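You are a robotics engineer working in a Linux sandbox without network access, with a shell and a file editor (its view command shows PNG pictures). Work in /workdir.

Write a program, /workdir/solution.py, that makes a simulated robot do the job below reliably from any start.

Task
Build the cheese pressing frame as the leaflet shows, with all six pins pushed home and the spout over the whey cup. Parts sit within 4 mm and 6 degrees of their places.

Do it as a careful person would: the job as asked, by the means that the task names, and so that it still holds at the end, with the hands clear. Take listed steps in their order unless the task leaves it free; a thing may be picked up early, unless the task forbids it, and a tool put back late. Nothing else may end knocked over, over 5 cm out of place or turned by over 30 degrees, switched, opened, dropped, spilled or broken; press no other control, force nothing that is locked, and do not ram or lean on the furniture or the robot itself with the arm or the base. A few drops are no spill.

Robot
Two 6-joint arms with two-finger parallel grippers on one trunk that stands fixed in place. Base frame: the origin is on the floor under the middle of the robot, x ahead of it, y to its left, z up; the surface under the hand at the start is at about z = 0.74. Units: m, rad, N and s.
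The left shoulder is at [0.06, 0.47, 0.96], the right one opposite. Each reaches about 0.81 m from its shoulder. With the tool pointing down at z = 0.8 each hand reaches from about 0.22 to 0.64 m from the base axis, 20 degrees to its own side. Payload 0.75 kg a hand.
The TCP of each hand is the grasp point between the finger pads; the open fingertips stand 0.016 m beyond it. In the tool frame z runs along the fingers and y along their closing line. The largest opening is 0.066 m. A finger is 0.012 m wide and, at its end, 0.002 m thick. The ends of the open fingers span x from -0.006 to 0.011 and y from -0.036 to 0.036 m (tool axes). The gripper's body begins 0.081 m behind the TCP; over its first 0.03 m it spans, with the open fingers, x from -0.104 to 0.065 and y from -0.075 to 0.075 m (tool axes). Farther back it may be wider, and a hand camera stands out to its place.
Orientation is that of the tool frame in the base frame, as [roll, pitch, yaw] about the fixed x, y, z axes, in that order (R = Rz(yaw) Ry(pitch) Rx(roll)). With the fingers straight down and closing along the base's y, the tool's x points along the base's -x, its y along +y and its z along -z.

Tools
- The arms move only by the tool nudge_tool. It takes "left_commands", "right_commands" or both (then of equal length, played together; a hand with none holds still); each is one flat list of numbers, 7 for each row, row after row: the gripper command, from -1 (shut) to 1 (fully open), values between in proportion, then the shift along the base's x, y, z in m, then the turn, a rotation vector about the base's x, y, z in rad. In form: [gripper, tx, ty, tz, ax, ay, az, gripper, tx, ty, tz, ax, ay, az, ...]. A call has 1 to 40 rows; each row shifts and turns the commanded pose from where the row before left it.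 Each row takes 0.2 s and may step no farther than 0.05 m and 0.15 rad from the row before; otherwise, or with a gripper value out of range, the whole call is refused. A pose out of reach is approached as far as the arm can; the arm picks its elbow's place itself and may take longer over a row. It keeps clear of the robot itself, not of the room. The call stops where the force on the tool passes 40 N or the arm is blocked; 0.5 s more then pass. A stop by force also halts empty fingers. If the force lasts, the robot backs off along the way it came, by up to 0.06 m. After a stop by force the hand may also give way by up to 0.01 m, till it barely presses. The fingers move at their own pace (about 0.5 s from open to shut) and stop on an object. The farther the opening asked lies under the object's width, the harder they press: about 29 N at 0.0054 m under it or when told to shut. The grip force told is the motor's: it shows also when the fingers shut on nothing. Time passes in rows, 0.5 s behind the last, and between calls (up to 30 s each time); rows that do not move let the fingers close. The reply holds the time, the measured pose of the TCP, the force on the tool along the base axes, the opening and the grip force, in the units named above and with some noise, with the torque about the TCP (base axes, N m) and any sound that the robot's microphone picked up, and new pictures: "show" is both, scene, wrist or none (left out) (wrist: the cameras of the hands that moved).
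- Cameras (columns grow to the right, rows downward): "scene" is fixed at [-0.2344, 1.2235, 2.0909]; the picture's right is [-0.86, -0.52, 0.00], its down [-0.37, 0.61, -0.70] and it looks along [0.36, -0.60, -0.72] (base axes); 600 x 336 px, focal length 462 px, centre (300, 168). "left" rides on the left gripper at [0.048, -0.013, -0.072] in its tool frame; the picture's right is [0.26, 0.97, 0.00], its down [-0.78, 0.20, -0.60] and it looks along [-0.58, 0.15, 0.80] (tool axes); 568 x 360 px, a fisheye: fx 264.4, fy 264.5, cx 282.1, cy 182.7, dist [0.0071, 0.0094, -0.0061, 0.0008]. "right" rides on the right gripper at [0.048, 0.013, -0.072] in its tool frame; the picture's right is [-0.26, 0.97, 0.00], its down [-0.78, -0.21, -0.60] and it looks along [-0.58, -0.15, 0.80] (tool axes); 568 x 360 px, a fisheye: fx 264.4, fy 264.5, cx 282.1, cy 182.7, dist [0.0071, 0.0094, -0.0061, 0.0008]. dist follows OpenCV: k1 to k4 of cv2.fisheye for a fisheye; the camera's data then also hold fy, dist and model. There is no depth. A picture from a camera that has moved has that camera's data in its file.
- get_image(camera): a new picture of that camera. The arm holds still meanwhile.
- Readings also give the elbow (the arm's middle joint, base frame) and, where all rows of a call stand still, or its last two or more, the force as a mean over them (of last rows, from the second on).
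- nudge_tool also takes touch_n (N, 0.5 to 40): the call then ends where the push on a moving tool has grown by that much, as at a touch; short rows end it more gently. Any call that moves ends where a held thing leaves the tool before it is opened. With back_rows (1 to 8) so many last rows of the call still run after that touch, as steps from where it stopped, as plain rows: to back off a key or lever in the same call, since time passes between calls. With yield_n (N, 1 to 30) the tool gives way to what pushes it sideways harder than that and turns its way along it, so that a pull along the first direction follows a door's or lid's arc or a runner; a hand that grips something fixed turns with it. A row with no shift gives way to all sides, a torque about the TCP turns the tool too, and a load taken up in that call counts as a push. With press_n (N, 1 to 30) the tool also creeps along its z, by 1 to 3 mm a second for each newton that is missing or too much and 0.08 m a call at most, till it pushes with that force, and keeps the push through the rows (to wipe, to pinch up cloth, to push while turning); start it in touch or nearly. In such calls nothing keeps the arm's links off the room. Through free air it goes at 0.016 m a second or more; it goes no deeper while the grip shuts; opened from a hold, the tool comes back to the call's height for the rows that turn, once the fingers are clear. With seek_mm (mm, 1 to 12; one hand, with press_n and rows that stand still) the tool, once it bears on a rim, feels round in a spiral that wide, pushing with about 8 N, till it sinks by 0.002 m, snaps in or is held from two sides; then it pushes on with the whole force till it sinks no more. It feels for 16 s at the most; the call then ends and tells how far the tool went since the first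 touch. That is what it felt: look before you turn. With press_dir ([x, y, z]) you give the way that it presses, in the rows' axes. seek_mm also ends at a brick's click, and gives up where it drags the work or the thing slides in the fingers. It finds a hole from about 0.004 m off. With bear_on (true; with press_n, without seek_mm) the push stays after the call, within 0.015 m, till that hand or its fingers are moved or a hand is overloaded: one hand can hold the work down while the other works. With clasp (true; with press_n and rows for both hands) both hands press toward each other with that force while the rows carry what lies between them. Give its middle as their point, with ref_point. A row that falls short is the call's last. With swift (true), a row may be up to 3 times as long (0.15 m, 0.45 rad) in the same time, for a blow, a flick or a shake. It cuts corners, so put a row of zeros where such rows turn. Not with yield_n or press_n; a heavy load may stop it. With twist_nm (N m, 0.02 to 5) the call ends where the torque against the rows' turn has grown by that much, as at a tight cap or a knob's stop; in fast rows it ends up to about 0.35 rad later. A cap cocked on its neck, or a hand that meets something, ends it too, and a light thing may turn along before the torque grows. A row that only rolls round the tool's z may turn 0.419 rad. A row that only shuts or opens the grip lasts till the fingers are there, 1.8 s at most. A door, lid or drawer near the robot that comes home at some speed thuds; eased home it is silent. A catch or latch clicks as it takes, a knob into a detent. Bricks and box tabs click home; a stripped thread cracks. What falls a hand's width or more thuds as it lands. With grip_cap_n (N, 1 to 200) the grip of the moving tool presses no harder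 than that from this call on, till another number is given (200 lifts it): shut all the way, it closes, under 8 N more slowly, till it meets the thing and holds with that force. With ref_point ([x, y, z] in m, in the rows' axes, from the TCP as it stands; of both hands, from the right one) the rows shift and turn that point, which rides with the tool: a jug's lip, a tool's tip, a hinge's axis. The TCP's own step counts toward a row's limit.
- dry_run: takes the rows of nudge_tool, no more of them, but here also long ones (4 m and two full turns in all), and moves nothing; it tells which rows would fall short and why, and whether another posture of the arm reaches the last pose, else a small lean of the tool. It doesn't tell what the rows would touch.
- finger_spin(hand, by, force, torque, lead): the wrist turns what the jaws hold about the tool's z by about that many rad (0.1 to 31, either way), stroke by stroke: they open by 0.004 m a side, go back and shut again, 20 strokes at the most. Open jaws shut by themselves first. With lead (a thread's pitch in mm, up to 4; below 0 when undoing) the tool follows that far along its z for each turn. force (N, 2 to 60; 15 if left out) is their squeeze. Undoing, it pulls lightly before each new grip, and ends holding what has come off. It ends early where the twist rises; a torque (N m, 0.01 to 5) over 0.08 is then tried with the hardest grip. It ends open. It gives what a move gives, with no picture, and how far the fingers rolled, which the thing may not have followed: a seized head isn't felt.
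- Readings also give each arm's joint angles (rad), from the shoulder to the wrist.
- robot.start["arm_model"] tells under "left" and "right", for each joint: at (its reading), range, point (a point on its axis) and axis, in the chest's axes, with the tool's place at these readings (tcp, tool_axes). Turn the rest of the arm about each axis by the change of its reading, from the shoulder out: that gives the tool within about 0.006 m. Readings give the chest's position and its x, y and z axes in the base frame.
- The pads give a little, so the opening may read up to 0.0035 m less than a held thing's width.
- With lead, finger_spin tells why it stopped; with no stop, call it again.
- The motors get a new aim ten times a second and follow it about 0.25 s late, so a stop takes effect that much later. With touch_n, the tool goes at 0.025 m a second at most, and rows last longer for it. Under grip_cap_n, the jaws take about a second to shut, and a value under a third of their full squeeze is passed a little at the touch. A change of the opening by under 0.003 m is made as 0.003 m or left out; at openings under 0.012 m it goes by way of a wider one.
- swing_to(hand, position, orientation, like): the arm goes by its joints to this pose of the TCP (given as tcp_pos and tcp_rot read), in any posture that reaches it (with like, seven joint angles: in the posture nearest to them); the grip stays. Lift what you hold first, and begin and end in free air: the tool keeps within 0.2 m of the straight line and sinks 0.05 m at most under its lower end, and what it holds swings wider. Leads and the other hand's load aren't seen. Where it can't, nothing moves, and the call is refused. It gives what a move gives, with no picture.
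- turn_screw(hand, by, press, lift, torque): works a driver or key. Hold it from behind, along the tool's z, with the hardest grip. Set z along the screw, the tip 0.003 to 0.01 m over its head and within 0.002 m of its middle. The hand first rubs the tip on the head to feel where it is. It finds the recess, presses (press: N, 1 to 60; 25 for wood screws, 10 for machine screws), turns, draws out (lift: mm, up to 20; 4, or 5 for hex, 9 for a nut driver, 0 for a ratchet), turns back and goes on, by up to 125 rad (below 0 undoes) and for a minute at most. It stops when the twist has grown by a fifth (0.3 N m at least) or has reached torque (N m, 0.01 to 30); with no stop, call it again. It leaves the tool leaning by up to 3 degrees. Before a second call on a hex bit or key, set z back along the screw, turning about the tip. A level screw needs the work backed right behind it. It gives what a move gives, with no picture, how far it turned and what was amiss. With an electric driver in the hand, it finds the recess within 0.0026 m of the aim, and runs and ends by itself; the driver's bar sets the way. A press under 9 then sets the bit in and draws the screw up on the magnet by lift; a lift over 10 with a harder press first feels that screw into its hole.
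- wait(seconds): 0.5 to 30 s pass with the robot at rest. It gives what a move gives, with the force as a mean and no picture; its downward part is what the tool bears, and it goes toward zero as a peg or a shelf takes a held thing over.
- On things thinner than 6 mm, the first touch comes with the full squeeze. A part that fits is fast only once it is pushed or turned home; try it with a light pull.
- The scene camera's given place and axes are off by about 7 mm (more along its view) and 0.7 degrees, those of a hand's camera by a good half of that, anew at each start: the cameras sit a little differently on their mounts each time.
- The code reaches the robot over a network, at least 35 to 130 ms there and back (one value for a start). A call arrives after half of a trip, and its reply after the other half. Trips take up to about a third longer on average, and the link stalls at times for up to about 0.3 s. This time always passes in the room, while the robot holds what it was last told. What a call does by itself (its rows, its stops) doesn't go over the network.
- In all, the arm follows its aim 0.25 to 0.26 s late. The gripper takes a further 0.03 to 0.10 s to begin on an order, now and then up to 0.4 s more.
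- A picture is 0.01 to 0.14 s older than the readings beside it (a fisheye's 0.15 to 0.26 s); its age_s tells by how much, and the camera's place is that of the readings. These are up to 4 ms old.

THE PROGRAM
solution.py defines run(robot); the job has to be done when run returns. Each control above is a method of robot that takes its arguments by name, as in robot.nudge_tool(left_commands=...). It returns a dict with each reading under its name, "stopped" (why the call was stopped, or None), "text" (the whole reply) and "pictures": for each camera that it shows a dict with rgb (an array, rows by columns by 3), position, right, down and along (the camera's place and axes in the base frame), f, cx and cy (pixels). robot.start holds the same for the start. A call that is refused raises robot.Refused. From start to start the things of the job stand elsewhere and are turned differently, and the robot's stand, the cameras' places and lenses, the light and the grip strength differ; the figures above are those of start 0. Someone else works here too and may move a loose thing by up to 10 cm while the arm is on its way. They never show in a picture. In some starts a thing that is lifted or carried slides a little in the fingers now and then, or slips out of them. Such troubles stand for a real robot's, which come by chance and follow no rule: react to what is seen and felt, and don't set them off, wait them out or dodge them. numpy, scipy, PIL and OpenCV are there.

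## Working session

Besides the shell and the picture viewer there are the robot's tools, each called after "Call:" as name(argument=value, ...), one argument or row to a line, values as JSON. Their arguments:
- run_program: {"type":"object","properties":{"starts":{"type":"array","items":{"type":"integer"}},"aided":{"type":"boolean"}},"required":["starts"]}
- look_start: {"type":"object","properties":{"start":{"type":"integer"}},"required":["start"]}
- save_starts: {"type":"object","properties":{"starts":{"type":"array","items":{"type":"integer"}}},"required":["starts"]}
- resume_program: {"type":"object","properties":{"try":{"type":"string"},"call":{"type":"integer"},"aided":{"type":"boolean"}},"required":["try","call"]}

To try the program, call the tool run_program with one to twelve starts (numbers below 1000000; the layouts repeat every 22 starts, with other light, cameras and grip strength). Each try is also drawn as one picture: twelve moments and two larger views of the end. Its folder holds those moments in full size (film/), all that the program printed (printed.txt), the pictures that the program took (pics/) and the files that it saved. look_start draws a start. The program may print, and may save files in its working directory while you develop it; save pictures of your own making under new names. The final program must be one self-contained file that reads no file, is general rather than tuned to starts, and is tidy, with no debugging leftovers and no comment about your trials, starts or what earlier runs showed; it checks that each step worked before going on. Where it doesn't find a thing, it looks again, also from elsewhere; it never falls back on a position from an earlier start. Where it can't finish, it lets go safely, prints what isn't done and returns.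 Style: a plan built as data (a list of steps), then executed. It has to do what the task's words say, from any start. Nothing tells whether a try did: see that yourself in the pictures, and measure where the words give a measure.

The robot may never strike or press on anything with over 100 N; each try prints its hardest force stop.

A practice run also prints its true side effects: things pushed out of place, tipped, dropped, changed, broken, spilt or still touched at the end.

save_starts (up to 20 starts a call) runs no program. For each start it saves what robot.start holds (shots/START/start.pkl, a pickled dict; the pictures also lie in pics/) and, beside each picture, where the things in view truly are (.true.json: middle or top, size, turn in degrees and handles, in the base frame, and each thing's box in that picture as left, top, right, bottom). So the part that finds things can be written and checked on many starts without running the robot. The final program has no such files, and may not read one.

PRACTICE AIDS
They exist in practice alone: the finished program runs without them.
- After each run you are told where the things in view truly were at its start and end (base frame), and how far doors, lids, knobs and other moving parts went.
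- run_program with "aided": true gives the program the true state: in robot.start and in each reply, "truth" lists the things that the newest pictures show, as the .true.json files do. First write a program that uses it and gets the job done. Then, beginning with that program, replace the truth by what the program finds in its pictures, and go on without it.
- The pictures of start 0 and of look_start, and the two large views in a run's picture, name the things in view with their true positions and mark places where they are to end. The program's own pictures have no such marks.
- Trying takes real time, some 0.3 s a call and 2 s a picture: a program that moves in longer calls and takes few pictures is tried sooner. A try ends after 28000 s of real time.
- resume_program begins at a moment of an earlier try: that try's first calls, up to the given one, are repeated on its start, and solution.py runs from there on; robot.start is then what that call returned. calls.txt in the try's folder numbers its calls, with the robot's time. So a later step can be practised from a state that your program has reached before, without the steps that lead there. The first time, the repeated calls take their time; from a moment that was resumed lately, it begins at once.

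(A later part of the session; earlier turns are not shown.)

```bash
cd /workdir && cat src/n_workshop.py
```

```text
# ---------------------------------------------------------------- looking round

class Hopeless(Exception):
    """The job cannot be finished."""


class Lookout:
    """Takes pictures and keeps the belief up with them."""

    BASE_GUESSES = [(0.42, 0.1), (0.42, -0.03), (0.42, 0.22), (0.54, 0.1), (0.33, 0.1), (0.5, -0.15), (0.5, 0.3)]
    SWEEP = {"left": [(0.6, 0.17), (0.64, 0.42), (0.48, 0.56), (0.3, 0.52), (0.4, 0.34), (0.27, 0.17)],
             "right": [(0.58, -0.1), (0.66, -0.33), (0.52, -0.48), (0.3, -0.46), (0.42, -0.27), (0.28, -0.13)]}

    def __init__(self, robot):
        self.robot, self.belief = robot, Belief(robot.start)
        self.hands = {side: Hand(robot, self.belief, side) for side in SIDES}

    def use(self, side):
        """This hand, with the other one out of its way unless that holds something."""
        if not self.belief.held(other_side(side)):
            self.hands[other_side(side)].park()
        return self.hands[side]

    def look(self, side, lax=False):
        """Takes a picture, and returns for each known thing whether it showed (None if it was out of sight)."""
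        belief, limb = self.belief, self.belief.limbs[side]
        shot = Shot(belief, side, self.robot.get_image(camera=side)["pictures"][side])
        if limb.anchors < 3 and limb.gap > 0.9 * MAX_GAP:
            shot.calibrate()
        if limb.anchors < 2:
            bases = belief.of_kind("base")
            shot.discover(["base"], 0.5)
            limb.anchors += bool(shot.track(bases[0]) if bases else belief.of_kind("base"))
            if limb.anchors < 2:
                return {}
        limb.anchors += 1
        seen = shot.track_all()
        for thing, shown in seen.items():
            if shown is False and not (thing.fitted or thing.holder or thing.kind in FIXED) and shot.well_placed(thing.pose, thing.shape):
                thing.lost = True
        shot.map_table()
        shot.discover(KINDS, *((0.58, 0.7) if lax else ()))
        belief.lay_pins()
        return seen

    def inspect(self, side, target, distance, lowest=60, tried=None, lax=False):
        """Looks at a point, from a new direction if eyes that were tried are listed. Returns None if it cannot."""
        hand = self.use(side)
        for joints in viewpoints(self.belief, side, target, distance, lowest, tried or ()):
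            try:
                hand.travel(joints)
            except Setback:
                continue
            if hand.opening < MAX_GAP and not self.belief.held(side):
                hand.jaws(MAX_GAP)
            if tried is not None:
                tried.append(self.belief.camera(side)[:3, 3])
            return self.look(side, lax)
        return None

    def nearer(self, point):
        """The side whose arm is free and nearer to a point."""
        return min(SIDES, key=lambda side: np.linalg.norm(self.belief.limbs[side].chain.shoulder - point) + bool(self.belief.held(side)))

    def survey(self):
        """Ties each arm to the base plate, and sweeps the table with it."""
        belief = self.belief
        for side in SIDES:
            tried = []
            for guess in self.BASE_GUESSES:
                bases = belief.of_kind("base")
                self.inspect(side, carry(bases[0].pose, [-0.02, 0, 0.02]) if bases else np.array([*guess, TABLE]), 0.36, 65, tried)
                if belief.limbs[side].anchors >= 2:
                    break
            else:
                raise Hopeless("the base plate is not to be seen")
            for place in self.SWEEP[side]:
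                self.inspect(side, np.array([*place, TABLE]), 0.34, 68)
        belief.table.mark_edge()
        self.follow_hints()
        for kind in KINDS:
            self.find(kind)

    def follow_hints(self, lax=False):
        """Looks closer at what earlier pictures seemed to show of the missing things."""
        belief, tried = self.belief, []
        for _ in range(10):
            belief.hints = [hint for hint in belief.hints if belief.missing(hint.kind.name) and not belief.occupied(hint.kind.name, hint.pose)]
            if not belief.hints:
                return
            hint = max(belief.hints, key=lambda hint: hint.merit)
            belief.hints.remove(hint)
            centre, radius = carry(hint.pose, hint.kind.shape.ball[0]), hint.kind.shape.ball[1]
            self.inspect(self.nearer(centre), centre, 0.2 + radius, 65, tried, lax)

    def find(self, kind):
        """Searches for the missing things of a kind: round where they were, then all over the table. Tells if it has all."""
        belief, tried = self.belief, []
        places = [thing.pose[:2, 3] + shift for shift in ((0, 0), (0.07, 0), (-0.07, 0), (0, 0.08), (0, -0.08))
                  for thing in belief.things if thing.kind == kind and thing.lost]
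        places += [place + belief.rng.uniform(-0.06, 0.06, 2) for _ in range(2) for side in SIDES for place in self.SWEEP[side]]
        for count, place in enumerate(places):
            if not belief.missing(kind):
                break
            target = np.array([*place, TABLE])
            self.inspect(self.nearer(target), target, 0.3, 68, tried, count > 12)
            self.follow_hints(count > 12)
        return not belief.missing(kind)


# ---------------------------------------------------------------- handling parts

class Workshop(Lookout):
    """The skills that take a part, set it down and fit it."""

    SQUEEZE = {"cup": 14}

    def __init__(self, robot):
        super().__init__(robot)
        self.parts = {}

    def seat(self, step, height=0.0, anchor=None):
        poses = {name: self.belief.pose(thing) for name, thing in self.parts.items()}
        return seat_of(step, poses, tuple(self.parts.values()), height, anchor)

    def sight(self, side, thing):
        """Looks at a loose thing, which has to be about where it was thought to be."""
        before = thing.pose
        self.belief.loosen(thing, spread([0.7 * MM, 0.7 * MM, 0.2 * MM], [0.2 * DEG, 0.2 * DEG, 1 * DEG]))
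        shown = self.look(side).get(thing)
        moved = np.linalg.norm(carry(thing.pose, thing.shape.sections) - carry(before, thing.shape.sections), axis=1).max()
        if shown is False or moved > 8 * MM:
            thing.lost = shown is False and (thing.lost or moved < 2 * MM)
            raise Setback(f"the {thing.kind} is not where it was")
        return shown

    def holding(self, thing):
        gap = self.belief.limbs[thing.holder].gap
        return max(thing.grip.width - 4.5 * MM, 1 * MM) < gap < thing.grip.width + (7 if thing.grip.makeshift else 3) * MM

    def check_grip(self, thing):
        if not self.holding(thing):
            raise Setback(f"the jaws stand at {self.belief.limbs[thing.holder].gap / MM:.1f} mm on the {thing.kind}")

    def take(self, thing, pick):
        belief, hand, grip = self.belief, self.use(pick.side), pick.grip

        def grasp():
            return thing.pose @ pick.symmetry @ grip.tool

        hand.travel_to(backed(grasp(), BACK_OFF))
        roomy = Scene(belief, hand.side).room(hand.limb.joints + hand.limb.offsets, MAX_GAP)[1] > 3 * MM
        if roomy and hand.opening < MAX_GAP:
            hand.jaws(MAX_GAP)
        shown = self.sight(hand.side, thing)
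        hand.jaws(pick.gap)
        hand.glide(backed(grasp(), 22 * MM))
        if not (self.sight(hand.side, thing) or shown):
            thing.lost = True
            raise Setback(f"the {thing.kind} does not show")
        hand.glide(backed(grasp(), 11 * MM))
        for back in (4 * MM, 0):
            goal = backed(grasp(), back)
            hand.steer(goal, carry(goal, grip.pad), goal[:3, 2])
        hand.jaws(0.0, grip_cap_n=self.SQUEEZE.get(thing.kind, 200))
        hand.jaws(0.0)
        thing.pose = thing.pose @ pick.symmetry
        belief.attach(thing, hand.side, grip)
        self.check_grip(thing)
        hand.glide(shifted(hand.limb.tool(), STAND_OFF * EZ))
        self.check_grip(thing)
        self.watch(thing)

    def watch(self, thing, slip=1.0):
        """Looks how a part sits in the fingers now."""
        axes = self.belief.limbs[thing.holder].tool()[:3, :3]
        back = leverage(carry(self.belief.limbs[thing.holder].tool(), thing.grip.pad), self.belief.pose(thing)[:3, 3])
        self.belief.loosen(thing, back @ spread(np.array([1, 0.15, 1]) * slip * MM, np.array([0.3, 2, 0.3]) * slip * DEG, axes) @ back.T)
        return self.look(thing.holder).get(thing)

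    def tool_for(self, thing, pose):
        return pose @ inverse(thing.pose)

    def bring(self, thing, berth):
        """Carries a held part to where it stands off from a berth. Returns the hold."""
        hand = self.use(thing.holder)
        grip = replace(thing.grip, tool=inverse(thing.pose))
        hold = holds(Scene(self.belief, hand.side, alone=True), thing.kind, berth, [grip], False).get(grip)
        if hold is None:
            raise Setback(f"the {thing.kind} cannot be placed as it is held")
        thing.pose = thing.pose @ inverse(hold.symmetry)
        hand.travel_to(self.tool_for(thing, shifted(berth.pose, (berth.depth + STAND_OFF) * berth.way)))
        self.check_grip(thing)
        self.watch(thing, 2.0)
        return hold

    def let_go(self, thing, gap, cov):
        hand = self.hands[thing.holder]
        self.belief.detach(thing, cov)
        hand.jaws(gap)
        hand.glide(backed(hand.limb.tool(), BACK_OFF))
        return hand

    def put(self, thing, spot):
        """Sets a held part down on the table."""
        hand = self.hands[thing.holder]
        hold = self.bring(thing, spot)
        hand.glide(self.tool_for(thing, shifted(spot.pose, 7 * MM * EZ)))
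        pose = self.belief.pose(thing)
        lowest = carry(pose, thing.shape.skeleton)[:, 2].min()
        hand.steer(shifted(hand.limb.tool(), (TABLE - 1 * MM - lowest) * EZ), pose[:3, 3], EZ, True)
        self.let_go(thing, hold.gap, KINDS[thing.kind].doubt(2 * MM) + spread(1 * MM, 1 * DEG))
        self.look(hand.side)

    def height(self, thing, step):
        """How far a part stands out from its seat."""
        seat, tips = self.seat(step), np.array([mouth.tip for mouth in step.mouths]) * MM
        return ((carry(self.belief.pose(thing), tips) - carry(seat.pose, tips)) @ seat.way).mean()

    def move_to(self, thing, step, mouth, height, aside=np.zeros(3), bearing=False):
        """Moves a held part along its way, in line with a mouth. Returns by how much it falls short."""
        berth = self.seat(step, height, mouth)
        pose = shifted(berth.pose, aside)
        self.hands[thing.holder].steer(self.tool_for(thing, pose), carry(pose, np.array(mouth.tip) * MM), berth.way, bearing)
        return self.height(thing, step) - height

    def enter(self, thing, step, mouth):
        """Lines a part up with a mouth and starts it in."""
        hand, depth, way = self.hands[thing.holder], mouth.depth * MM, self.seat(step).way
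        over = depth + 2.5 * MM

        def ready():
            return self.tool_for(thing, self.seat(step, over, mouth).pose)

        run_up = hand.run_up(ready(), 12 * MM * way) if mouth is step.mouths[0] else 10 * MM * way
        hand.glide(shifted(ready(), run_up), 4 * MM)
        self.watch(thing, 0.5)
        hand.glide(shifted(ready(), 0.6 * run_up), 4 * MM)
        for share in (0.27, 0):
            self.move_to(thing, step, mouth, over, share * run_up)
        if depth > 10 * MM and self.move_to(thing, step, mouth, depth - 8 * MM, bearing=True) > 4.5 * MM:
            hand.seek(-way, 8)
            if self.height(thing, step) > depth - 3 * MM:
                raise Setback(f"the {thing.kind} does not go in")

    def slide(self, thing, step, mouth, goal):
        """Slides a part on in its mouths, until it is at a height or meets something."""
        while (height := self.height(thing, step)) > goal + 3.5 * MM:
            stage = goal if height < goal + 22 * MM else height - 16 * MM
            if self.move_to(thing, step, mouth, stage, bearing=True) > 6 * MM or stage == goal:
                return

    def fit(self, thing, step):
        belief, hand = self.belief, self.hands[thing.holder]
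        hold = self.bring(thing, self.seat(step))
        for mouth, following in zip(step.mouths, step.mouths[1:] + (None,)):
            if self.height(thing, step) > mouth.depth * MM - 3 * MM:
                self.enter(thing, step, mouth)
            self.slide(thing, step, mouth, (following.depth + 20) * MM if following else -2 * MM)
        hand.relax()
        height = max(self.height(thing, step), 0) * (thing.kind == "pin")
        self.let_go(thing, hold.gap, np.zeros((6, 6)))
        for part in self.parts.values():
            if part.kind != "base":
                belief.loosen(part, spread([0.3 * MM, 0.3 * MM, 0.1 * MM], 0.5 * DEG))
        thing.fitted, self.parts[step.name] = True, thing
        self.review(hand, step, height)
        if thing.kind == "pin" and self.height(thing, step) > 1 * MM:
            self.poke(thing, step, hand)

    def review(self, hand, step, height=0.0):
        """Looks at a part that should now be in its seat, or stand out from it by about a height."""
        seat, thing = self.seat(step, height), self.parts[step.name]
        cov = spread(np.array([0.6, 0.6, 2.5]) * MM, 1.5 * DEG, np.column_stack([*across(seat.way), seat.way]))
        self.belief.tie(thing, self.parts[step.mouths[0].mate], seat.pose, cov)
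        return self.look(hand.side).get(thing)

    def poke(self, pin, step, hand):
        """Pushes a pin home with the fingertips."""
        way, tip, rotation = self.seat(step).way, np.array([-1.6, 0, 16]) * MM, hand.limb.tool()[:3, :3]

        def at(out):
            knob = carry(pin.pose, [-21.9 * MM, 0, 0]) - 1.5 * MM * EZ
            return frame(knob + out * way - rotation @ tip, rotation)

        hand.opening = 0.0
        hand.glide(at(14 * MM))
        for out in (4 * MM, -self.height(pin, step) - 4 * MM):
            hand.steer(at(out), carry(at(out), tip), way, out < 0)
        hand.opening = MAX_GAP / 2
        hand.glide(backed(at(14 * MM), 30 * MM))
        self.review(hand, step)

    def next_move(self, step):
        belief, seat = self.belief, self.seat(step)
        loose = [thing for thing in belief.of_kind(step.kind) if not thing.fitted]
        planners = [Planner(belief, thing) for thing in [thing for thing in loose if thing.holder] or loose]
        fittings = planners[0].fittings(seat)
        move = min((planner.direct(fittings) for planner in planners), key=lambda move: move.cost)
        if move.cost > RELAY_COST + 0.8:
            planner = min(planners, key=lambda planner: planner.ease())
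            move = min(move, planner.relay(fittings), key=lambda move: move.cost)
        if move.pick is None:
            raise Hopeless(f"there is no way to bring the {step.kind}")
        return move

    def advance(self, step):
        belief = self.belief
        if not any(map(belief.held, SIDES)):
            for kind in {thing.kind for thing in belief.things if thing.lost} | {step.kind}:
                self.find(kind)
        if all(thing.fitted for thing in belief.of_kind(step.kind)):
            raise Hopeless(f"the {step.kind} is not to be found")
        move = self.next_move(step)
        if not move.thing.holder:
            self.take(move.thing, move.pick)
        if move.spot:
            self.put(move.thing, move.spot)
        else:
            self.fit(move.thing, step)

    def recover(self):
        """Takes stock of what the hands hold."""
        for side, hand in self.hands.items():
            thing = self.belief.held(side)
            if thing:
                hand.jaws(0.0)
                if not self.holding(thing):
                    self.belief.detach(thing, spread(0.05, 1.0))
                    thing.lost = True

    def do(self, step):
        for _ in range(10):
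            try:
                self.advance(step)
            except Setback as setback:
                print(f"{step.name}: {setback}")
                self.recover()
            if step.name in self.parts:
                return
        raise Hopeless(f"the {step.name} could not be fitted")

    def prepare(self):
        self.survey()
        self.parts["base"] = self.belief.of_kind("base")[0]


def run(robot):
    shop = Workshop(robot)
    shop.prepare()
    for step in PLAN:
        shop.do(step)
```

```bash
cd /workdir && cat src/a_geom.py src/b_shape.py src/c_hand.py src/e_parts.py
```

```text
"""Builds the cheese pressing frame with two arms, guided by the hand cameras.

The parts are known as shapes (edges and solids). Their edges are fitted to the pictures, which tells
where a part lies, where the hand truly is, and how a part sits in the fingers. The job is a list of
steps; for each one a planner picks an arm and a grip, and passes the part over the table to the other
arm where one grip cannot do both the picking and the fitting.
"""
import functools
import itertools
from dataclasses import dataclass, field, replace

import cv2
import numpy as np
from scipy.sparse.csgraph import dijkstra
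from scipy.spatial import ConvexHull, cKDTree

MM = 1e-3
DEG = np.pi / 180
EX, EY, EZ = np.eye(3)
SIDES = ("left", "right")
TABLE = 0.74


# ---------------------------------------------------------------- frames

def unit(v):
    v = np.asarray(v, float)
    return v / (np.linalg.norm(v, axis=-1, keepdims=True) + 1e-12)


def turn(vector):
    """Rotation matrix of a rotation vector."""
    return cv2.Rodrigues(np.asarray(vector, float).reshape(3, 1))[0]


def turn_of(matrix):
    """Rotation vector of a rotation matrix."""
    axis = np.array([matrix[2, 1] - matrix[1, 2], matrix[0, 2] - matrix[2, 0], matrix[1, 0] - matrix[0, 1]]) / 2
    sine, cosine = np.linalg.norm(axis), (np.trace(matrix) - 1) / 2
    if sine < 1e-7:
        return axis if cosine > 0 else cv2.Rodrigues(np.array(matrix))[0].ravel()
    return axis / sine * np.arctan2(sine, cosine)


def turns(axis, angles):
    """Rotation matrices about the x, y or z axis (0, 1, 2), for one angle or many."""
    i, j = (axis + 1) % 3, (axis + 2) % 3
    out = np.zeros(np.shape(angles) + (3, 3))
    out[..., axis, axis] = 1
    out[..., i, i] = out[..., j, j] = np.cos(angles)
    out[..., j, i], out[..., i, j] = np.sin(angles), -np.sin(angles)
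    return out


rx, ry, rz = (functools.partial(turns, axis) for axis in range(3))


def frame(position=(0, 0, 0), rotation=np.eye(3)):
    pose = np.eye(4)
    pose[:3, :3], pose[:3, 3] = rotation, position
    return pose


def inverse(pose):
    return frame(-pose[:3, :3].T @ pose[:3, 3], pose[:3, :3].T)


def carry(pose, points):
    return np.asarray(points) @ pose[:3, :3].T + pose[:3, 3]


def shifted(pose, by):
    return frame(pose[:3, 3] + by, pose[:3, :3])


def backed(tool, by):
    return shifted(tool, -by * tool[:3, 2])


def nudged(pose, step):
    """The pose shifted by step[:3] and turned by step[3:] about its own origin, in the outer axes."""
    return frame(pose[:3, 3] + step[:3], turn(step[3:]) @ pose[:3, :3])


def step_to(start, goal):
    """The step that nudged() needs to get from one pose to another."""
    return np.concatenate([goal[:3, 3] - start[:3, 3], turn_of(goal[:3, :3] @ start[:3, :3].T)])


def spread(shift, angle, axes=np.eye(3)):
    """Covariance of a step, from standard deviations along and about the given axes (columns)."""
    cov = np.zeros((6, 6))
    cov[:3, :3] = axes @ np.diag(np.broadcast_to(shift, 3) ** 2) @ axes.T
    cov[3:, 3:] = axes @ np.diag(np.broadcast_to(angle, 3) ** 2) @ axes.T
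    return cov


def leverage(origin, point):
    """Turns a step about the origin into the same motion told as a step about the point."""
    matrix = np.eye(6)
    matrix[:3, 3:] = np.cross(np.eye(3), point - origin).T
    return matrix


def both(rotation):
    """A rotation that acts on the shift and on the turn of a step."""
    return np.kron(np.eye(2), rotation)


def across(axis):
    """Two unit vectors at right angles to an axis and to each other."""
    first = unit(np.cross(axis, EX if abs(axis[0]) < 0.9 else EY))
    return first, np.cross(axis, first)


def other_side(side):
    return SIDES[1 - SIDES.index(side)]


def heading(vector):
    return np.arctan2(vector[1], vector[0])


def wrap(angle):
    return (angle + np.pi) % (2 * np.pi) - np.pi


DOWN = np.diag([-1.0, 1.0, -1.0])


# ---------------------------------------------------------------- shapes

class Shape:
    """The edges and solids of a rigid thing in its own frame. It is described in mm and kept in m."""

    def __init__(self, spacing=2.0):
        self.spacing = spacing
        self.points, self.tangents, self.corners = np.zeros((0, 3)), np.zeros((0, 3)), np.zeros((0, 3))
        self.boxes, self.tubes, self.hulls, self.rounds = [], [], [], []

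    def _add(self, points, tangents):
        self.points = np.vstack([self.points, points * MM])
        self.tangents = np.vstack([self.tangents, np.broadcast_to(tangents, points.shape)])

    def _stations(self, length):
        count = max(1, round(length / self.spacing))
        return ((np.arange(count) + 0.5) / count)[:, None]

    def line(self, a, b):
        a, b = np.array(a, float), np.array(b, float)
        self._add(a + (b - a) * self._stations(np.linalg.norm(b - a)), unit(b - a))

    def square(self, half_x, half_y, z, x=0.0, y=0.0):
        corners = [(x + i * half_x, y + j * half_y, z) for i, j in ((1, 1), (-1, 1), (-1, -1), (1, -1))]
        for k in range(4):
            self.line(corners[k - 1], corners[k])
        return corners

    def prism(self, low, high):
        """The edges of an upright prism or frustum between two squares, given as for square()."""
        for a, b in zip(self.square(*low), self.square(*high)):
            self.line(a, b)

    def circle(self, centre, axis, radius):
        u, v = across(np.array(axis, float))
        angle = 2 * np.pi * self._stations(max(2 * np.pi * radius, 16 * self.spacing))
        self._add(centre + radius * (np.cos(angle) * u + np.sin(angle) * v), np.cos(angle) * v - np.sin(angle) * u)

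    def solid(self, half_x, half_y, z0, z1, x=0.0, y=0.0):
        centre, half = np.array([x, y, (z0 + z1) / 2]) * MM, np.array([half_x, half_y, (z1 - z0) / 2]) * MM
        self.boxes.append((centre, half))
        self.corners = np.vstack([self.corners, centre + half * np.array(list(itertools.product((1, -1), repeat=3)))])

    def hull(self, corners):
        self.hulls.append(np.unique(ConvexHull(np.array(corners) * MM).equations.round(7), axis=0))
        self.corners = np.vstack([self.corners, np.array(corners) * MM])

    def box(self, half_x, half_y, z0, z1, x=0.0, y=0.0):
        self.solid(half_x, half_y, z0, z1, x, y)
        self.prism((half_x, half_y, z0, x, y), (half_x, half_y, z1, x, y))

    def outline(self, a, b, radius_a, radius_b):
        """A cylinder or cone, whose two outlines depend on where it is seen from."""
        a, b = np.array(a, float), np.array(b, float)
        along = self._stations(np.linalg.norm(b - a))
        self.rounds.append(((a + (b - a) * along) * MM, unit(b - a), (radius_a + (radius_b - radius_a) * along) * MM))

    def tube(self, a, b, radius, bore=0.0, ends=(True, True), sides=True):
        a, b = np.array(a, float), np.array(b, float)
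        axis = unit(b - a)
        self.tubes.append(((a + b) / 2 * MM, axis, np.linalg.norm(b - a) / 2 * MM, radius * MM, bore * MM))
        if sides:
            self.outline(a, b, radius, radius)
        for end, shown in zip((a, b), ends):
            for r in (radius, bore):
                if shown and r:
                    self.circle(end, axis, r)

    def disc(self, z0, z1, radius, bore=0.0, x=0.0, y=0.0, **options):
        self.tube((x, y, z0), (x, y, z1), radius, bore, **options)

    def edges(self, eye):
        """Points and tangents of all edges and outlines as seen from an eye, hidden ones included."""
        points, tangents = [self.points], [self.tangents]
        for centres, axis, radii in self.rounds:
            offset = eye - centres
            offset -= (offset @ axis)[:, None] * axis
            ratio = np.clip(radii / (np.linalg.norm(offset, axis=1, keepdims=True) + 1e-9), 0, 1)
            towards = unit(offset)
            for sign in (1, -1):
                points.append(centres + radii * (ratio * towards + sign * np.sqrt(1 - ratio ** 2) * np.cross(axis, towards)))
                tangents.append(np.broadcast_to(axis, centres.shape))
        return np.vstack(points), np.vstack(tangents)

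    def skeleton(self):
        """Points on all edges and corners, and along the sides of the round parts."""
        outlines = [self.edges(eye)[0][len(self.points):] for eye in 5 * np.eye(3) + 0.1]
        return np.vstack([self.points, self.corners] + outlines)

    def ball(self):
        """Centre and radius of a ball round the whole shape."""
        centre = (self.skeleton.min(0) + self.skeleton.max(0)) / 2
        return centre, np.linalg.norm(self.skeleton - centre, axis=1).max() + 3 * MM

    def sections(self):
        """The middles of a few sections along the shape's length."""
        low, high = self.skeleton.min(0), self.skeleton.max(0)
        length = (high - low) * (np.arange(3) == np.argmax(high - low))
        count = int(np.clip(length.max() / 0.024, 2, 9))
        return (low + high) / 2 + ((np.arange(count) + 0.5) / count - 0.5)[:, None] * length

    def hides(self, eye, points, margin=-0.25 * MM):
        """Which points this shape, grown by the margin, hides from the eye."""
        rays = points - eye
        rays = np.where(np.abs(rays) < 1e-9, 1e-9, rays)
        far = 1 - (0.3 * MM + 2 * max(margin, 0)) / np.linalg.norm(rays, axis=1)
        hidden = np.zeros(len(points), bool)
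        for centre, half in self.boxes:
            a, b = (centre - half - margin - eye) / rays, (centre + half + margin - eye) / rays
            hidden |= np.maximum(np.minimum(a, b).max(1), 0) < np.minimum(np.maximum(a, b).min(1), far)
        for planes in self.hulls:
            rate = rays @ planes[:, :3].T + 1e-12
            at = (margin - planes[:, 3] - planes[:, :3] @ eye) / rate
            hidden |= np.where(rate < 0, at, 0).max(1).clip(0) < np.minimum(np.where(rate > 0, at, 1).min(1), far)
        for centre, axis, half, radius, bore in self.tubes:
            height, rise = (eye - centre) @ axis, rays @ axis + 1e-12
            offset, flat = eye - centre - height * axis, rays - rise[:, None] * axis
            length = (flat ** 2).sum(1) + 1e-18
            nearest = -(flat @ offset) / length
            miss = offset @ offset - nearest ** 2 * length
            a, b = (-half - margin - height) / rise, (half + margin - height) / rise
            reach = np.sqrt(np.maximum((radius + margin) ** 2 - miss, 0) / length)
            enter = np.maximum(np.maximum(np.minimum(a, b), nearest - reach), 0)
            leave = np.minimum(np.minimum(np.maximum(a, b), nearest + reach), far)
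            hit = enter < leave
            if bore:
                reach = np.sqrt(np.maximum((bore - margin) ** 2 - miss, 0) / length)
                hit &= (enter < nearest - reach) | (leave > nearest + reach)
            hidden |= hit
        return hidden

    def distance(self, points):
        """Signed distance from each point to the solids."""
        best = np.full(len(points), np.inf)
        for centre, half in self.boxes:
            out = np.abs(points - centre) - half
            best = np.minimum(best, np.linalg.norm(np.maximum(out, 0), axis=1) + np.minimum(out.max(1), 0))
        for planes in self.hulls:
            best = np.minimum(best, (points @ planes[:, :3].T + planes[:, 3]).max(1))
        for centre, axis, half, radius, bore in self.tubes:
            offset = points - centre
            height = offset @ axis
            r = np.sqrt(np.maximum((offset ** 2).sum(1) - height ** 2, 0))
            side, end = np.maximum(r - radius, bore - r) if bore else r - radius, np.abs(height) - half
            best = np.minimum(best, np.hypot(np.maximum(side, 0), np.maximum(end, 0)) + np.minimum(np.maximum(side, end), 0))
        return best


# ---------------------------------------------------------------- the hand

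@functools.lru_cache(maxsize=64)
def _finger_shape(half_gap):
    shape = Shape(1.5)
    for sign in (1, -1):
        def at(x, y, z):
            return x, sign * (half_gap + y), z

        shape.line(at(-1.6, 0, 16), at(-18.3, 4.55, -31))
        shape.line(at(-1.6, 0, 16), at(8.1, 0, 16))
        shape.line(at(8.1, 2.5, 16), at(17.8, 22.3, -31))
        tip = [at(x, y, 16) for x in (-1.6, 8.1) for y in (0, 2.5)]
        neck = [at(x, y, -42) for x in (-22.2, 20.3) for y in (5.6, 26.9)]
        back = [at(x, y, z) for x, z in ((-29, -50), (-29, -58), (-21, -81), (21, -81)) for y in (6, 28)]
        shape.hull(tip + neck)
        shape.hull(neck + back)
        shape.tube(at(16, 5.8, -52.5), at(16, 29, -52.5), 12.5, ends=(False, False), sides=False)
    return shape


def finger_shape(gap):
    """Both fingers in the tool's frame."""
    return _finger_shape(round(gap / MM * 5) / 10)


def palm_shape():
    """The gripper's body, its camera and its bracket in the tool's frame."""
    shape = Shape()
    shape.solid(24, 75, -105, -78)
    shape.solid(14, 32, -95, -66, x=53)
    shape.solid(45, 30, -150, -95, x=20)
    shape.hull([(x, y, z) for x, z in ((-40, -95), (-113, -100), (-127, -120), (-110, -148), (-40, -148)) for y in (-27, 27)])
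    shape.solid(35, 31, -232, -105, x=-5)
    return shape


PALM = palm_shape()


# ---------------------------------------------------------------- the parts, each in its frame as assembled

def holes(shape, half, z, radius=3.7, y=0.0):
    for sign in (1, -1):
        shape.circle((sign * half, y, z), EX, radius)


def fork(shape, half, z0, z1, hole):
    for sign in (1, -1):
        shape.box((half - 6.05) / 2, half, z0, z1, x=sign * (half + 6.05) / 2)
    holes(shape, half, hole)


def base_shape():
    shape = Shape(3)
    shape.box(64.5, 119.5, 0, 20)
    for y in (85, -85):
        shape.prism((16.5, 16.5, 20, 0, y), (16.5, 16.5, 56, 0, y))
        shape.square(13.3, 13.3, 56, y=y)
        holes(shape, 16.5, 42, y=y)
        for sign in (1, -1):
            shape.solid(1.6, 16.5, 20, 56, sign * 14.9, y)
            shape.solid(16.5, 1.6, 20, 56, 0, y + sign * 14.9)
            shape.circle((sign * 50, y / 85 * 105, 21), EZ, 7.8)
            shape.disc(20, 25.5, 5, x=sign * 50, y=y / 85 * 105, ends=(False, False), sides=False)
    shape.disc(20, 26, 54.1, 51.3, sides=False)
    shape.box(31.5, 30, 0, 3, x=-95.8)
    shape.disc(3, 9, 24.3, 22.4, x=-96.7, sides=False)
    return shape


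def post_shape(tall):
    shape = Shape()
    for x, y, _ in shape.square(12.3, 12.3, 0.2):
        shape.line((x, y, 0), (x * 1.05, y * 1.05, 12))
        shape.line((x * 1.05, y * 1.05, 12), (x * 1.05, y * 1.05, 114.8))
    shape.square(12.9, 12.9, 114.8)
    shape.solid(12.3, 12.3, 0, 12)
    shape.solid(12.9, 12.9, 12, 114.8)
    holes(shape, 12.9, 22)
    holes(shape, 10.6, 142.2)
    shape.box(10.6, 10.6, 114.8, 168.5 if tall else 151.6)
    if tall:
        fork(shape, 10.6, 168.5, 194.6, 180.6)
    else:
        shape.square(10.1, 10.1, 154.8)
        shape.solid(10.1, 10.1, 151, 154.8)
    return shape


def bar_shape():
    shape = Shape()
    shape.prism((18.9, 109.6, 0.2), (18.9, 109.6, 17.6))
    start = -109.6
    for y, half in ((-85, 11.5), (0, 10.45), (85, 11.5)):
        shape.prism((half, half, 0.2, 0, y), (half, half, 17.6, 0, y))
        for sign in (1, -1):
            shape.solid((18.9 - half) / 2, half + 1, 0.2, 17.6, sign * (18.9 + half) / 2, y)
        shape.solid(18.9, (y - half - start) / 2, 0.2, 17.6, y=(y - half + start) / 2)
        start = y + half
    shape.solid(18.9, (109.6 - start) / 2, 0.2, 17.6, y=(109.6 + start) / 2)
    return shape


def plunger_shape():
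    shape = Shape()
    shape.box(9.4, 9.4, 0.1, 93)
    fork(shape, 9.7, 93, 118.8, 104)
    return shape


def lever_shape():
    shape = Shape()
    shape.box(5.4, 117.4, 0, 20.6, y=-17.6)
    shape.disc(0, 20.6, 16, 5.4, y=-150.2)
    for y in (0, 85):
        holes(shape, 5.4, 10.8, y=y)
    return shape


def pin_shape():
    shape = Shape(1.5)
    shape.tube((-19.4, 0, 0), (0, 0, 0), 7.9)
    shape.tube((-21.9, 0, 0), (-19.4, 0, 0), 5.4, ends=(True, False), sides=False)
    shape.tube((0, 0, 0), (36.5, 0, 0), 3.05, ends=(False, False))
    shape.outline((36.5, 0, 0), (40, 0, 0), 3.05, 1.4)
    shape.tube((36.5, 0, 0), (40, 0, 0), 1.4, ends=(False, True), sides=False)
    return shape


def dish_shape():
    shape = Shape(3)
    shape.disc(0, 19.4, 50, 46.4, ends=(False, True))
    shape.circle((0, 0, 0), EZ, 50)
    shape.disc(0, 4, 47, ends=(False, False), sides=False)
    shape.disc(4, 8.2, 41.2, 39.3, ends=(False, True), sides=False)
    for y in (7.7, -7.7):
        shape.line((-47, y, 28), (-86, y, 28))
        shape.line((-50, y, 20), (-86, y, 20))
        shape.line((-86, y, 20), (-86, y, 28))
        shape.solid(19.5, 0.8, 20, 28, -66.5, y * 0.9)
    shape.line((-86, -7.7, 21), (-86, 7.7, 21))
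    shape.solid(19.5, 7.7, 20, 22, -66.5)
    return shape


def round_shape(spacing, *discs):
    """Stacked discs (bottom, top, radius, bore); a negative bore marks a filling, of which only the top shows."""
    shape = Shape(spacing)
    for z0, z1, radius, bore in discs:
        shape.disc(z0, z1, radius, max(bore, 0), ends=(bore >= 0, True), sides=bore >= 0)
    return shape


def rack_shape():
    shape = Shape(3)
    shape.box(34.9, 150.4, 0, 6)
    shape.disc(6, 29.5, 11, 6, y=-131.2, ends=(False, True))
    for y in 134.2 - 43.3 * np.arange(6):
        for x, half_y, top in ((22.2, 7, 27), (-7, 7, 27), (-26, 3, 16)):
            shape.solid(2.5, half_y, 6, top, x, y)
    return shape


def leaflet_shape():
    shape = Shape(6)
    corners = [(0, 210, 3), (0, -210, 3), (148, -210, 260), (148, 210, 260)]
    for k in range(4):
        shape.line(corners[k - 1], corners[k])
    shape.hull([(x + 1, y, z) for x, y, z in corners] + [(185, 210, 0), (185, -210, 0)])
    return shape


def neighbour_shape():
    shape = Shape(20)
    shape.box(200, 150, 0, 280, x=200, y=-150)
    return shape


SHAPES = {
    "neighbour": neighbour_shape(), "leaflet": leaflet_shape(), "base": base_shape(), "pin rest": rack_shape(),
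    "tall post": post_shape(True), "short post": post_shape(False), "guide bar": bar_shape(),
    "plunger": plunger_shape(), "lever": lever_shape(), "pin": pin_shape(), "dish": dish_shape(),
    "cup": round_shape(2, (0, 31.2, 21.7, 18.3), (0, 3, 18.3, -1)),
    "mould": round_shape(3, (0, 59.9, 38.1, 34.3), (0, 41.9, 34.3, -1)),
    "follower": round_shape(2, (0, 7.2, 33.4, 0), (7.2, 30, 15.7, 0)),
    "peg": round_shape(1.5, (0, 15.2, 5.1, 0), (15.2, 19, 14.8, 0), (19, 80.5, 5.2, 0)),
    "large weight": round_shape(2, (0, 16, 27, 6.2)), "middling weight": round_shape(2, (0, 16, 22, 6.2)),
    "small weight": round_shape(2, (0, 16, 17, 6.2)),
}
FIXED = ("base", "pin rest")
```

```bash
cd /workdir && cat src/d_view.py src/f_arm.py
```

```text
# ---------------------------------------------------------------- pictures

class View:
    """A picture with its lens, the supposed pose of its camera, and the edges found in it."""

    BINS = 8

    def __init__(self, picture):
        self.rgb = np.asarray(picture["rgb"])[..., :3].astype(np.float32)
        self.height, self.width = self.rgb.shape[:2]
        self.focal = np.array([picture["f"], picture.get("fy", picture["f"])], float)
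        self.centre = np.array([picture["cx"], picture["cy"]], float)
        self.dist = np.array(picture["dist"], float) if picture.get("model") == "fisheye" else None
        u, _, v = np.linalg.svd(np.array([picture["right"], picture["down"], picture["along"]], float).T)
        self.pose = frame(picture["position"], u @ v)
        self.smooth = cv2.GaussianBlur(self.rgb, (0, 0), 0.6)
        self.free = np.zeros((self.height, self.width), np.uint8)
        self.free[2:-2, 2:-2] = 1
        if self.dist is not None:
            rows, columns = np.indices(self.free.shape)
            self.free[np.hypot(columns - self.centre[0], rows - self.centre[1]) > 0.48 * self.width] = 0
        self._chamfer = None

    def pixels(self, points):
        """Pixel positions of points given in the camera's frame."""
        points = np.asarray(points, float)
        if self.dist is None:
            return points[..., :2] / np.maximum(points[..., 2:], 1e-6) * self.focal + self.centre
        r = np.hypot(points[..., 0], points[..., 1]) + 1e-12
        angle = np.arctan2(r, points[..., 2])
        square, (a, b, c, d) = np.minimum(angle ** 2, 2.0), self.dist
        bent = angle * (1 + square * (a + square * (b + square * (c + square * d))))
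        return points[..., :2] * (bent / r)[..., None] * self.focal + self.centre

    def project(self, points):
        return self.pixels(carry(inverse(self.pose), points))

    def rays(self, pixels):
        flat = (np.asarray(pixels, float) - self.centre) / self.focal
        r = np.linalg.norm(flat, axis=-1, keepdims=True) + 1e-12
        angle = np.arctan(r)
        if self.dist is not None:
            angle, (a, b, c, d) = r, self.dist
            for _ in range(6):
                square = angle ** 2
                angle = r / (1 + square * (a + square * (b + square * (c + square * d))))
        return np.concatenate([flat / r * np.sin(angle), np.cos(angle)], -1) @ self.pose[:3, :3].T

    def on_level(self, pixels, z):
        rays = self.rays(pixels)
        return self.pose[:3, 3] + rays * ((z - self.pose[2, 3]) / np.minimum(rays[..., 2:], -1e-3))

    def lookup(self, image, pixels):
        index = np.rint(pixels).astype(int)
        return image[np.clip(index[..., 1], 0, self.height - 1), np.clip(index[..., 0], 0, self.width - 1)]

    def shows(self, pixels):
        return self.lookup(self.free, pixels) > 0

    def chamfer(self):
        """For each direction of an edge's normal, the distance of every pixel to such an edge."""
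        if self._chamfer is None:
            soft = cv2.GaussianBlur(self.rgb, (0, 0), 1.0)
            gx, gy = cv2.Sobel(soft, -1, 1, 0) / 8, cv2.Sobel(soft, -1, 0, 1) / 8
            xx, yy, xy = (gx * gx).sum(2), (gy * gy).sum(2), (gx * gy).sum(2)
            angle = np.arctan2(2 * xy, xx - yy) / 2
            size = 16 * np.sqrt((xx + yy + np.hypot(xx - yy, 2 * xy)) / 2)
            edge = cv2.Canny((size * np.cos(angle)).astype(np.int16), (size * np.sin(angle)).astype(np.int16),
                             16 * 3.0, 16 * 6.0, L2gradient=True) > 0
            maps = []
            for k in range(self.BINS):
                fits = np.abs(wrap(2 * (angle - k * np.pi / self.BINS))) < 2 * 22 * DEG
                maps.append(cv2.distanceTransform(1 - (edge & fits).astype(np.uint8), cv2.DIST_L2, 5))
            self._chamfer = np.array(maps)
        return self._chamfer

    def edge_offsets(self, pixels, normals, reach):
        """Along each normal, the offset of the likeliest edge within about the reach, and its strength."""
        steps = np.arange(-np.ceil(2 * reach + 2), np.ceil(2 * reach + 2) + 0.25, 0.5)
        tangents = normals[:, ::-1] * [1, -1]
        profile = 0
        for aside in (-1.2, 0, 1.2):
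            at = ((pixels + aside * tangents)[:, None] + steps[:, None] * normals[:, None]).astype(np.float32)
            profile = profile + cv2.remap(self.smooth, at[..., 0], at[..., 1], cv2.INTER_CUBIC,
                                          borderMode=cv2.BORDER_REPLICATE) / 3
        slope = np.linalg.norm(profile[:, 2:] - profile[:, :-2], axis=2)
        left, middle, right = slope[:, :-2], slope[:, 1:-1], slope[:, 2:]
        offsets = steps[2:-2] + 0.25 * np.clip((right - left) / (2 * middle - left - right + 1e-6), -1, 1)
        strength = np.where((middle >= left) & (middle > right), middle ** 2 / (middle ** 2 + 7.0 ** 2), 0)
        best = np.argmax(strength * np.sqrt(middle) * np.exp(-0.5 * (offsets / reach) ** 2), axis=1)
        index = np.arange(len(pixels))
        return offsets[index, best], strength[index, best]


@dataclass(eq=False)
class Body:
    """A shape at a pose in the base frame."""
    shape: Shape
    pose: np.ndarray


@dataclass
class Trace:
    """The visible edges of a body in a view."""
    points: np.ndarray      # in the body's frame
    pixels: np.ndarray
    normals: np.ndarray
    slopes: np.ndarray      # pixel motion for a motion of the point in the base frame
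    weights: np.ndarray

    def motion(self, world, origin):
        """Pixel motion for a step (shift and turn about the origin) of the points."""
        return np.concatenate([self.slopes, np.cross((world - origin)[:, None], self.slopes)], axis=2)


def visible(view, body, screens=()):
    """Points, tangents and pixels of the body's edges that nothing hides from the camera."""
    eye = view.pose[:3, 3]
    own_eye = carry(inverse(body.pose), eye)
    points, tangents = body.shape.edges(own_eye)
    pixels = view.project(carry(body.pose, points))
    keep = view.shows(pixels)
    keep[keep] = ~body.shape.hides(own_eye, points[keep])
    for screen in screens:
        if screen is not body and keep.any():
            to_screen = inverse(screen.pose)
            keep[keep] = ~screen.shape.hides(carry(to_screen, eye), carry(to_screen @ body.pose, points[keep]), 0.1 * MM)
    return points[keep], tangents[keep], pixels[keep]


def trace(view, body, screens=()):
    points, tangents, pixels = visible(view, body, screens)
    world = carry(body.pose, points)
    slopes = np.stack([view.project(world + 1e-5 * axis) - pixels for axis in np.eye(3)], axis=2) / 1e-5
    along = np.einsum("nij,nj->ni", slopes, tangents @ body.pose[:3, :3].T)
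    normals = unit(along[:, ::-1] * [1, -1])
    weights = np.minimum(np.linalg.norm(along, axis=1) * body.shape.spacing * MM / 3, 1)
    if len(points) > 1:
        i, j = cKDTree(pixels).query_pairs(4.0, output_type="ndarray").T
        apart = np.abs(((pixels[i] - pixels[j]) * normals[i]).sum(1))
        crowded = (np.abs((normals[i] * normals[j]).sum(1)) > 0.95) & (apart > 0.5) & (apart < 2.5)
        weights[np.union1d(i[crowded], j[crowded])] *= 0.25
    return Trace(points, pixels, normals, slopes, weights)


def search(view, edges, motion, cov, rng, tries=1500):
    """The step, drawn from a prior, that lays traced edges best onto those of the picture, and its score."""
    pick = rng.choice(len(edges.weights), min(220, len(edges.weights)), replace=False)
    pixels, motion, weights = edges.pixels[pick], motion[pick], edges.weights[pick] + 0.05
    bins = np.rint(np.arctan2(*edges.normals[pick].T[::-1]) / np.pi * View.BINS).astype(int) % View.BINS
    chamfer = view.chamfer()
    metric = np.einsum("nia,nib->ab", motion, motion) / len(pick)
    precision = np.linalg.inv(cov)
    width = max(np.sqrt(np.trace(metric @ cov)) / 3.5, 1.0)
    steps = rng.standard_normal((tries, len(cov))) @ np.linalg.cholesky(cov).T * 1.3
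    steps[0] = 0
    while True:
        at = np.rint(pixels + np.einsum("nia,ha->hni", motion, steps, optimize=True)).astype(int)
        columns, rows = np.clip(at[..., 0], 0, view.width - 1), np.clip(at[..., 1], 0, view.height - 1)
        close = np.where(view.free[rows, columns] > 0, np.exp(-0.5 * (chamfer[bins, rows, columns] / width) ** 2), 0.3)
        scores = close @ weights / weights.sum() - 0.004 * ((steps @ precision) * steps).sum(1)
        order = np.argsort(-scores)
        if width < 0.9:
            return steps[order[0]], scores[order[0]]
        best = steps[order[:tries // 40]]
        jitter = np.linalg.cholesky(np.linalg.inv(precision + 3 * metric / width ** 2))
        steps = np.vstack([best, best[rng.integers(len(best), size=tries // 2)]
                           + rng.standard_normal((tries // 2, len(cov))) @ jitter.T])
        width *= 0.72


def measure(view, edges, reach):
    """Offsets of the picture's edges from the traced ones, with weights that shut out stray matches."""
    offsets, strength = view.edge_offsets(edges.pixels, edges.normals, reach)
    return offsets, edges.weights * strength / (1 + (offsets / (0.6 * reach)) ** 2) ** 2


def agreement(view, edges, sections):
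    """The share of the traced edges that the picture shows: over all, and in the worst section of the body."""
    offsets, strength = view.edge_offsets(edges.pixels, edges.normals, 1.0)
    shown = edges.weights * strength * np.exp(-0.5 * offsets ** 2)
    section = np.linalg.norm(edges.points[:, None] - sections, axis=2).argmin(1)
    share = shown.sum() / edges.weights.sum()
    return share, ((np.bincount(section, shown) + 1.5 * share) / (np.bincount(section, edges.weights) + 1.5)).min()


@dataclass
class Fit:
    """How a body's edges fit a picture: the step to the best pose, and what the picture says about such steps."""
    step: np.ndarray
    information: np.ndarray
    pull: np.ndarray
    agreement: float
    weakest: float
    extent: float


def in_the_way(view, body, bodies):
    """Those bodies that may stand between the camera and this one."""
    def cone(one):
        centre, radius = one.shape.ball
        ray = carry(one.pose, centre) - view.pose[:3, 3]
        length = np.linalg.norm(ray)
        return ray / length, np.arcsin(radius / length) if radius < length else np.pi, length - radius, length + radius

    ray, angle, _, far = cone(body)
    cones = [(other, *cone(other)) for other in bodies if other is not body]
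    return [other for other, way, wide, near, _ in cones if near < far and np.arccos(np.clip(way @ ray, -1, 1)) < angle + wide]


def fit(view, body, prior, bodies, rng, doubt=None):
    """Fits a body whose pose has the given covariance. The search for it spans the doubt, if that is given."""
    screens = in_the_way(view, body, bodies)
    edges = trace(view, body, screens)
    if edges.weights.sum() < 4:
        return None
    doubt = prior if doubt is None else doubt
    motion = edges.motion(carry(body.pose, edges.points), body.pose[:3, 3])
    blur = np.sqrt(np.einsum("nia,ab,nib->", motion, doubt, motion) / len(motion))
    step = search(view, edges, motion, doubt, rng, 3000 if blur > 15 else 1200)[0] if blur > 1.2 else np.zeros(6)
    precision = np.linalg.inv(prior)
    for reach in (2.5, 2.0, 1.5, 1.2, 1.2):
        pose = nudged(body.pose, step)
        edges = trace(view, Body(body.shape, pose), screens)
        if edges.weights.sum() < 4:
            return None
        offsets, weights = measure(view, edges, reach)
        slopes = np.einsum("ni,nia->na", edges.normals, edges.motion(carry(pose, edges.points), pose[:3, 3]))
        weighted = slopes.T * weights / 0.9 ** 2
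        information, pull = weighted @ slopes, weighted @ (offsets + slopes @ step)
        step = np.linalg.solve(information + precision, pull)
    return Fit(step, information, pull, *agreement(view, edges, body.shape.sections), edges.weights.sum())


# ---------------------------------------------------------------- the arms

class Chain:
    """Kinematics of one arm."""

    LOW = np.array([-1.9, -1.2, 0.48, -2.9, 0.22, -2.93])
    HIGH = np.array([1.9, 1.19, 2.85, 2.9, 2.12, 2.93])
    EASE = np.array([0.3, 0.14, 0.45, 0.4, 0.45, 0.25])
    UPPER, FORE, HAND = np.array([0.0595, 0, 0.3]), 0.3, 0.1998
    CRANK = np.arctan2(UPPER[0], UPPER[2])

    def __init__(self, side, chest):
        self.sign = 1 if side == "right" else -1
        self.shoulder = np.array([0.06, -0.47 * self.sign, 0]) + chest

    def links(self, joints):
        """Tool poses, elbows and wrists for rows of joint angles."""
        q = np.atleast_2d(joints)
        upper = rz(self.sign * q[:, 0]) @ ry(q[:, 1])
        fore = upper @ ry(q[:, 2])
        elbow = self.shoulder + upper @ self.UPPER
        wrist = elbow + fore[:, :, 2] * self.FORE
        poses = np.tile(np.eye(4), (len(q), 1, 1))
        poses[:, :3, :3] = fore @ rz(self.sign * q[:, 3]) @ ry(q[:, 4]) @ rz(self.sign * q[:, 5])
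        poses[:, :3, 3] = wrist + poses[:, :3, 2] * self.HAND
        return poses, elbow, wrist

    def pose(self, joints):
        return self.links(joints)[0][0]

    def jacobian(self, joints):
        poses = self.links(joints + np.vstack([np.zeros(6), 1e-6 * np.eye(6)]))[0]
        return np.array([step_to(poses[0], pose) for pose in poses[1:]]).T / 1e-6

    def solve(self, poses):
        """Joint angles for tool poses, with the elbow up and the wrist bent forward. Out of reach, the arm is straight."""
        poses = np.reshape(poses, (-1, 4, 4))
        wrist = poses[:, :3, 3] - poses[:, :3, 2] * self.HAND - self.shoulder
        span, upper = np.linalg.norm(wrist, axis=1), np.linalg.norm(self.UPPER)
        bend = np.arccos(np.clip((span ** 2 - upper ** 2 - self.FORE ** 2) / (2 * upper * self.FORE), -1, 1))
        swing = np.arctan2(wrist[:, 1], wrist[:, 0])
        lean = (np.arctan2(np.hypot(wrist[:, 0], wrist[:, 1]), wrist[:, 2])
                - np.arctan2(self.FORE * np.sin(bend), upper + self.FORE * np.cos(bend)))
        m = (rz(swing) @ ry(lean + bend)).transpose(0, 2, 1) @ poses[:, :3, :3]
        return np.column_stack([self.sign * swing, lean - self.CRANK, bend + self.CRANK,
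                                self.sign * np.arctan2(m[:, 1, 2], m[:, 0, 2]), np.arccos(np.clip(m[:, 2, 2], -1, 1)),
                                self.sign * np.arctan2(m[:, 2, 1], -m[:, 2, 0])])

    def strain(self, joints, margin=0.0):
        """A cost that grows toward the joints' limits, a straight elbow and a straight wrist; infinite beyond them."""
        room = np.minimum(joints - self.LOW, self.HIGH - joints) + margin * self.EASE / self.EASE[1]
        return np.where((room > 0).all(-1), (np.clip(1 - room / self.EASE, 0, 1) ** 2).sum(-1), np.inf)

    def near(self, pose, joints):
        """The joint angles for a pose that is close to that of the given ones."""
        scale = np.array([1, 1, 1, 0.15, 0.15, 0.15])
        for _ in range(4):
            jacobian, miss = self.jacobian(joints) * scale[:, None], step_to(self.pose(joints), pose) * scale
            joints = joints + np.linalg.solve(jacobian.T @ jacobian + 1e-4 * np.eye(6), jacobian.T @ miss)
        return joints
```

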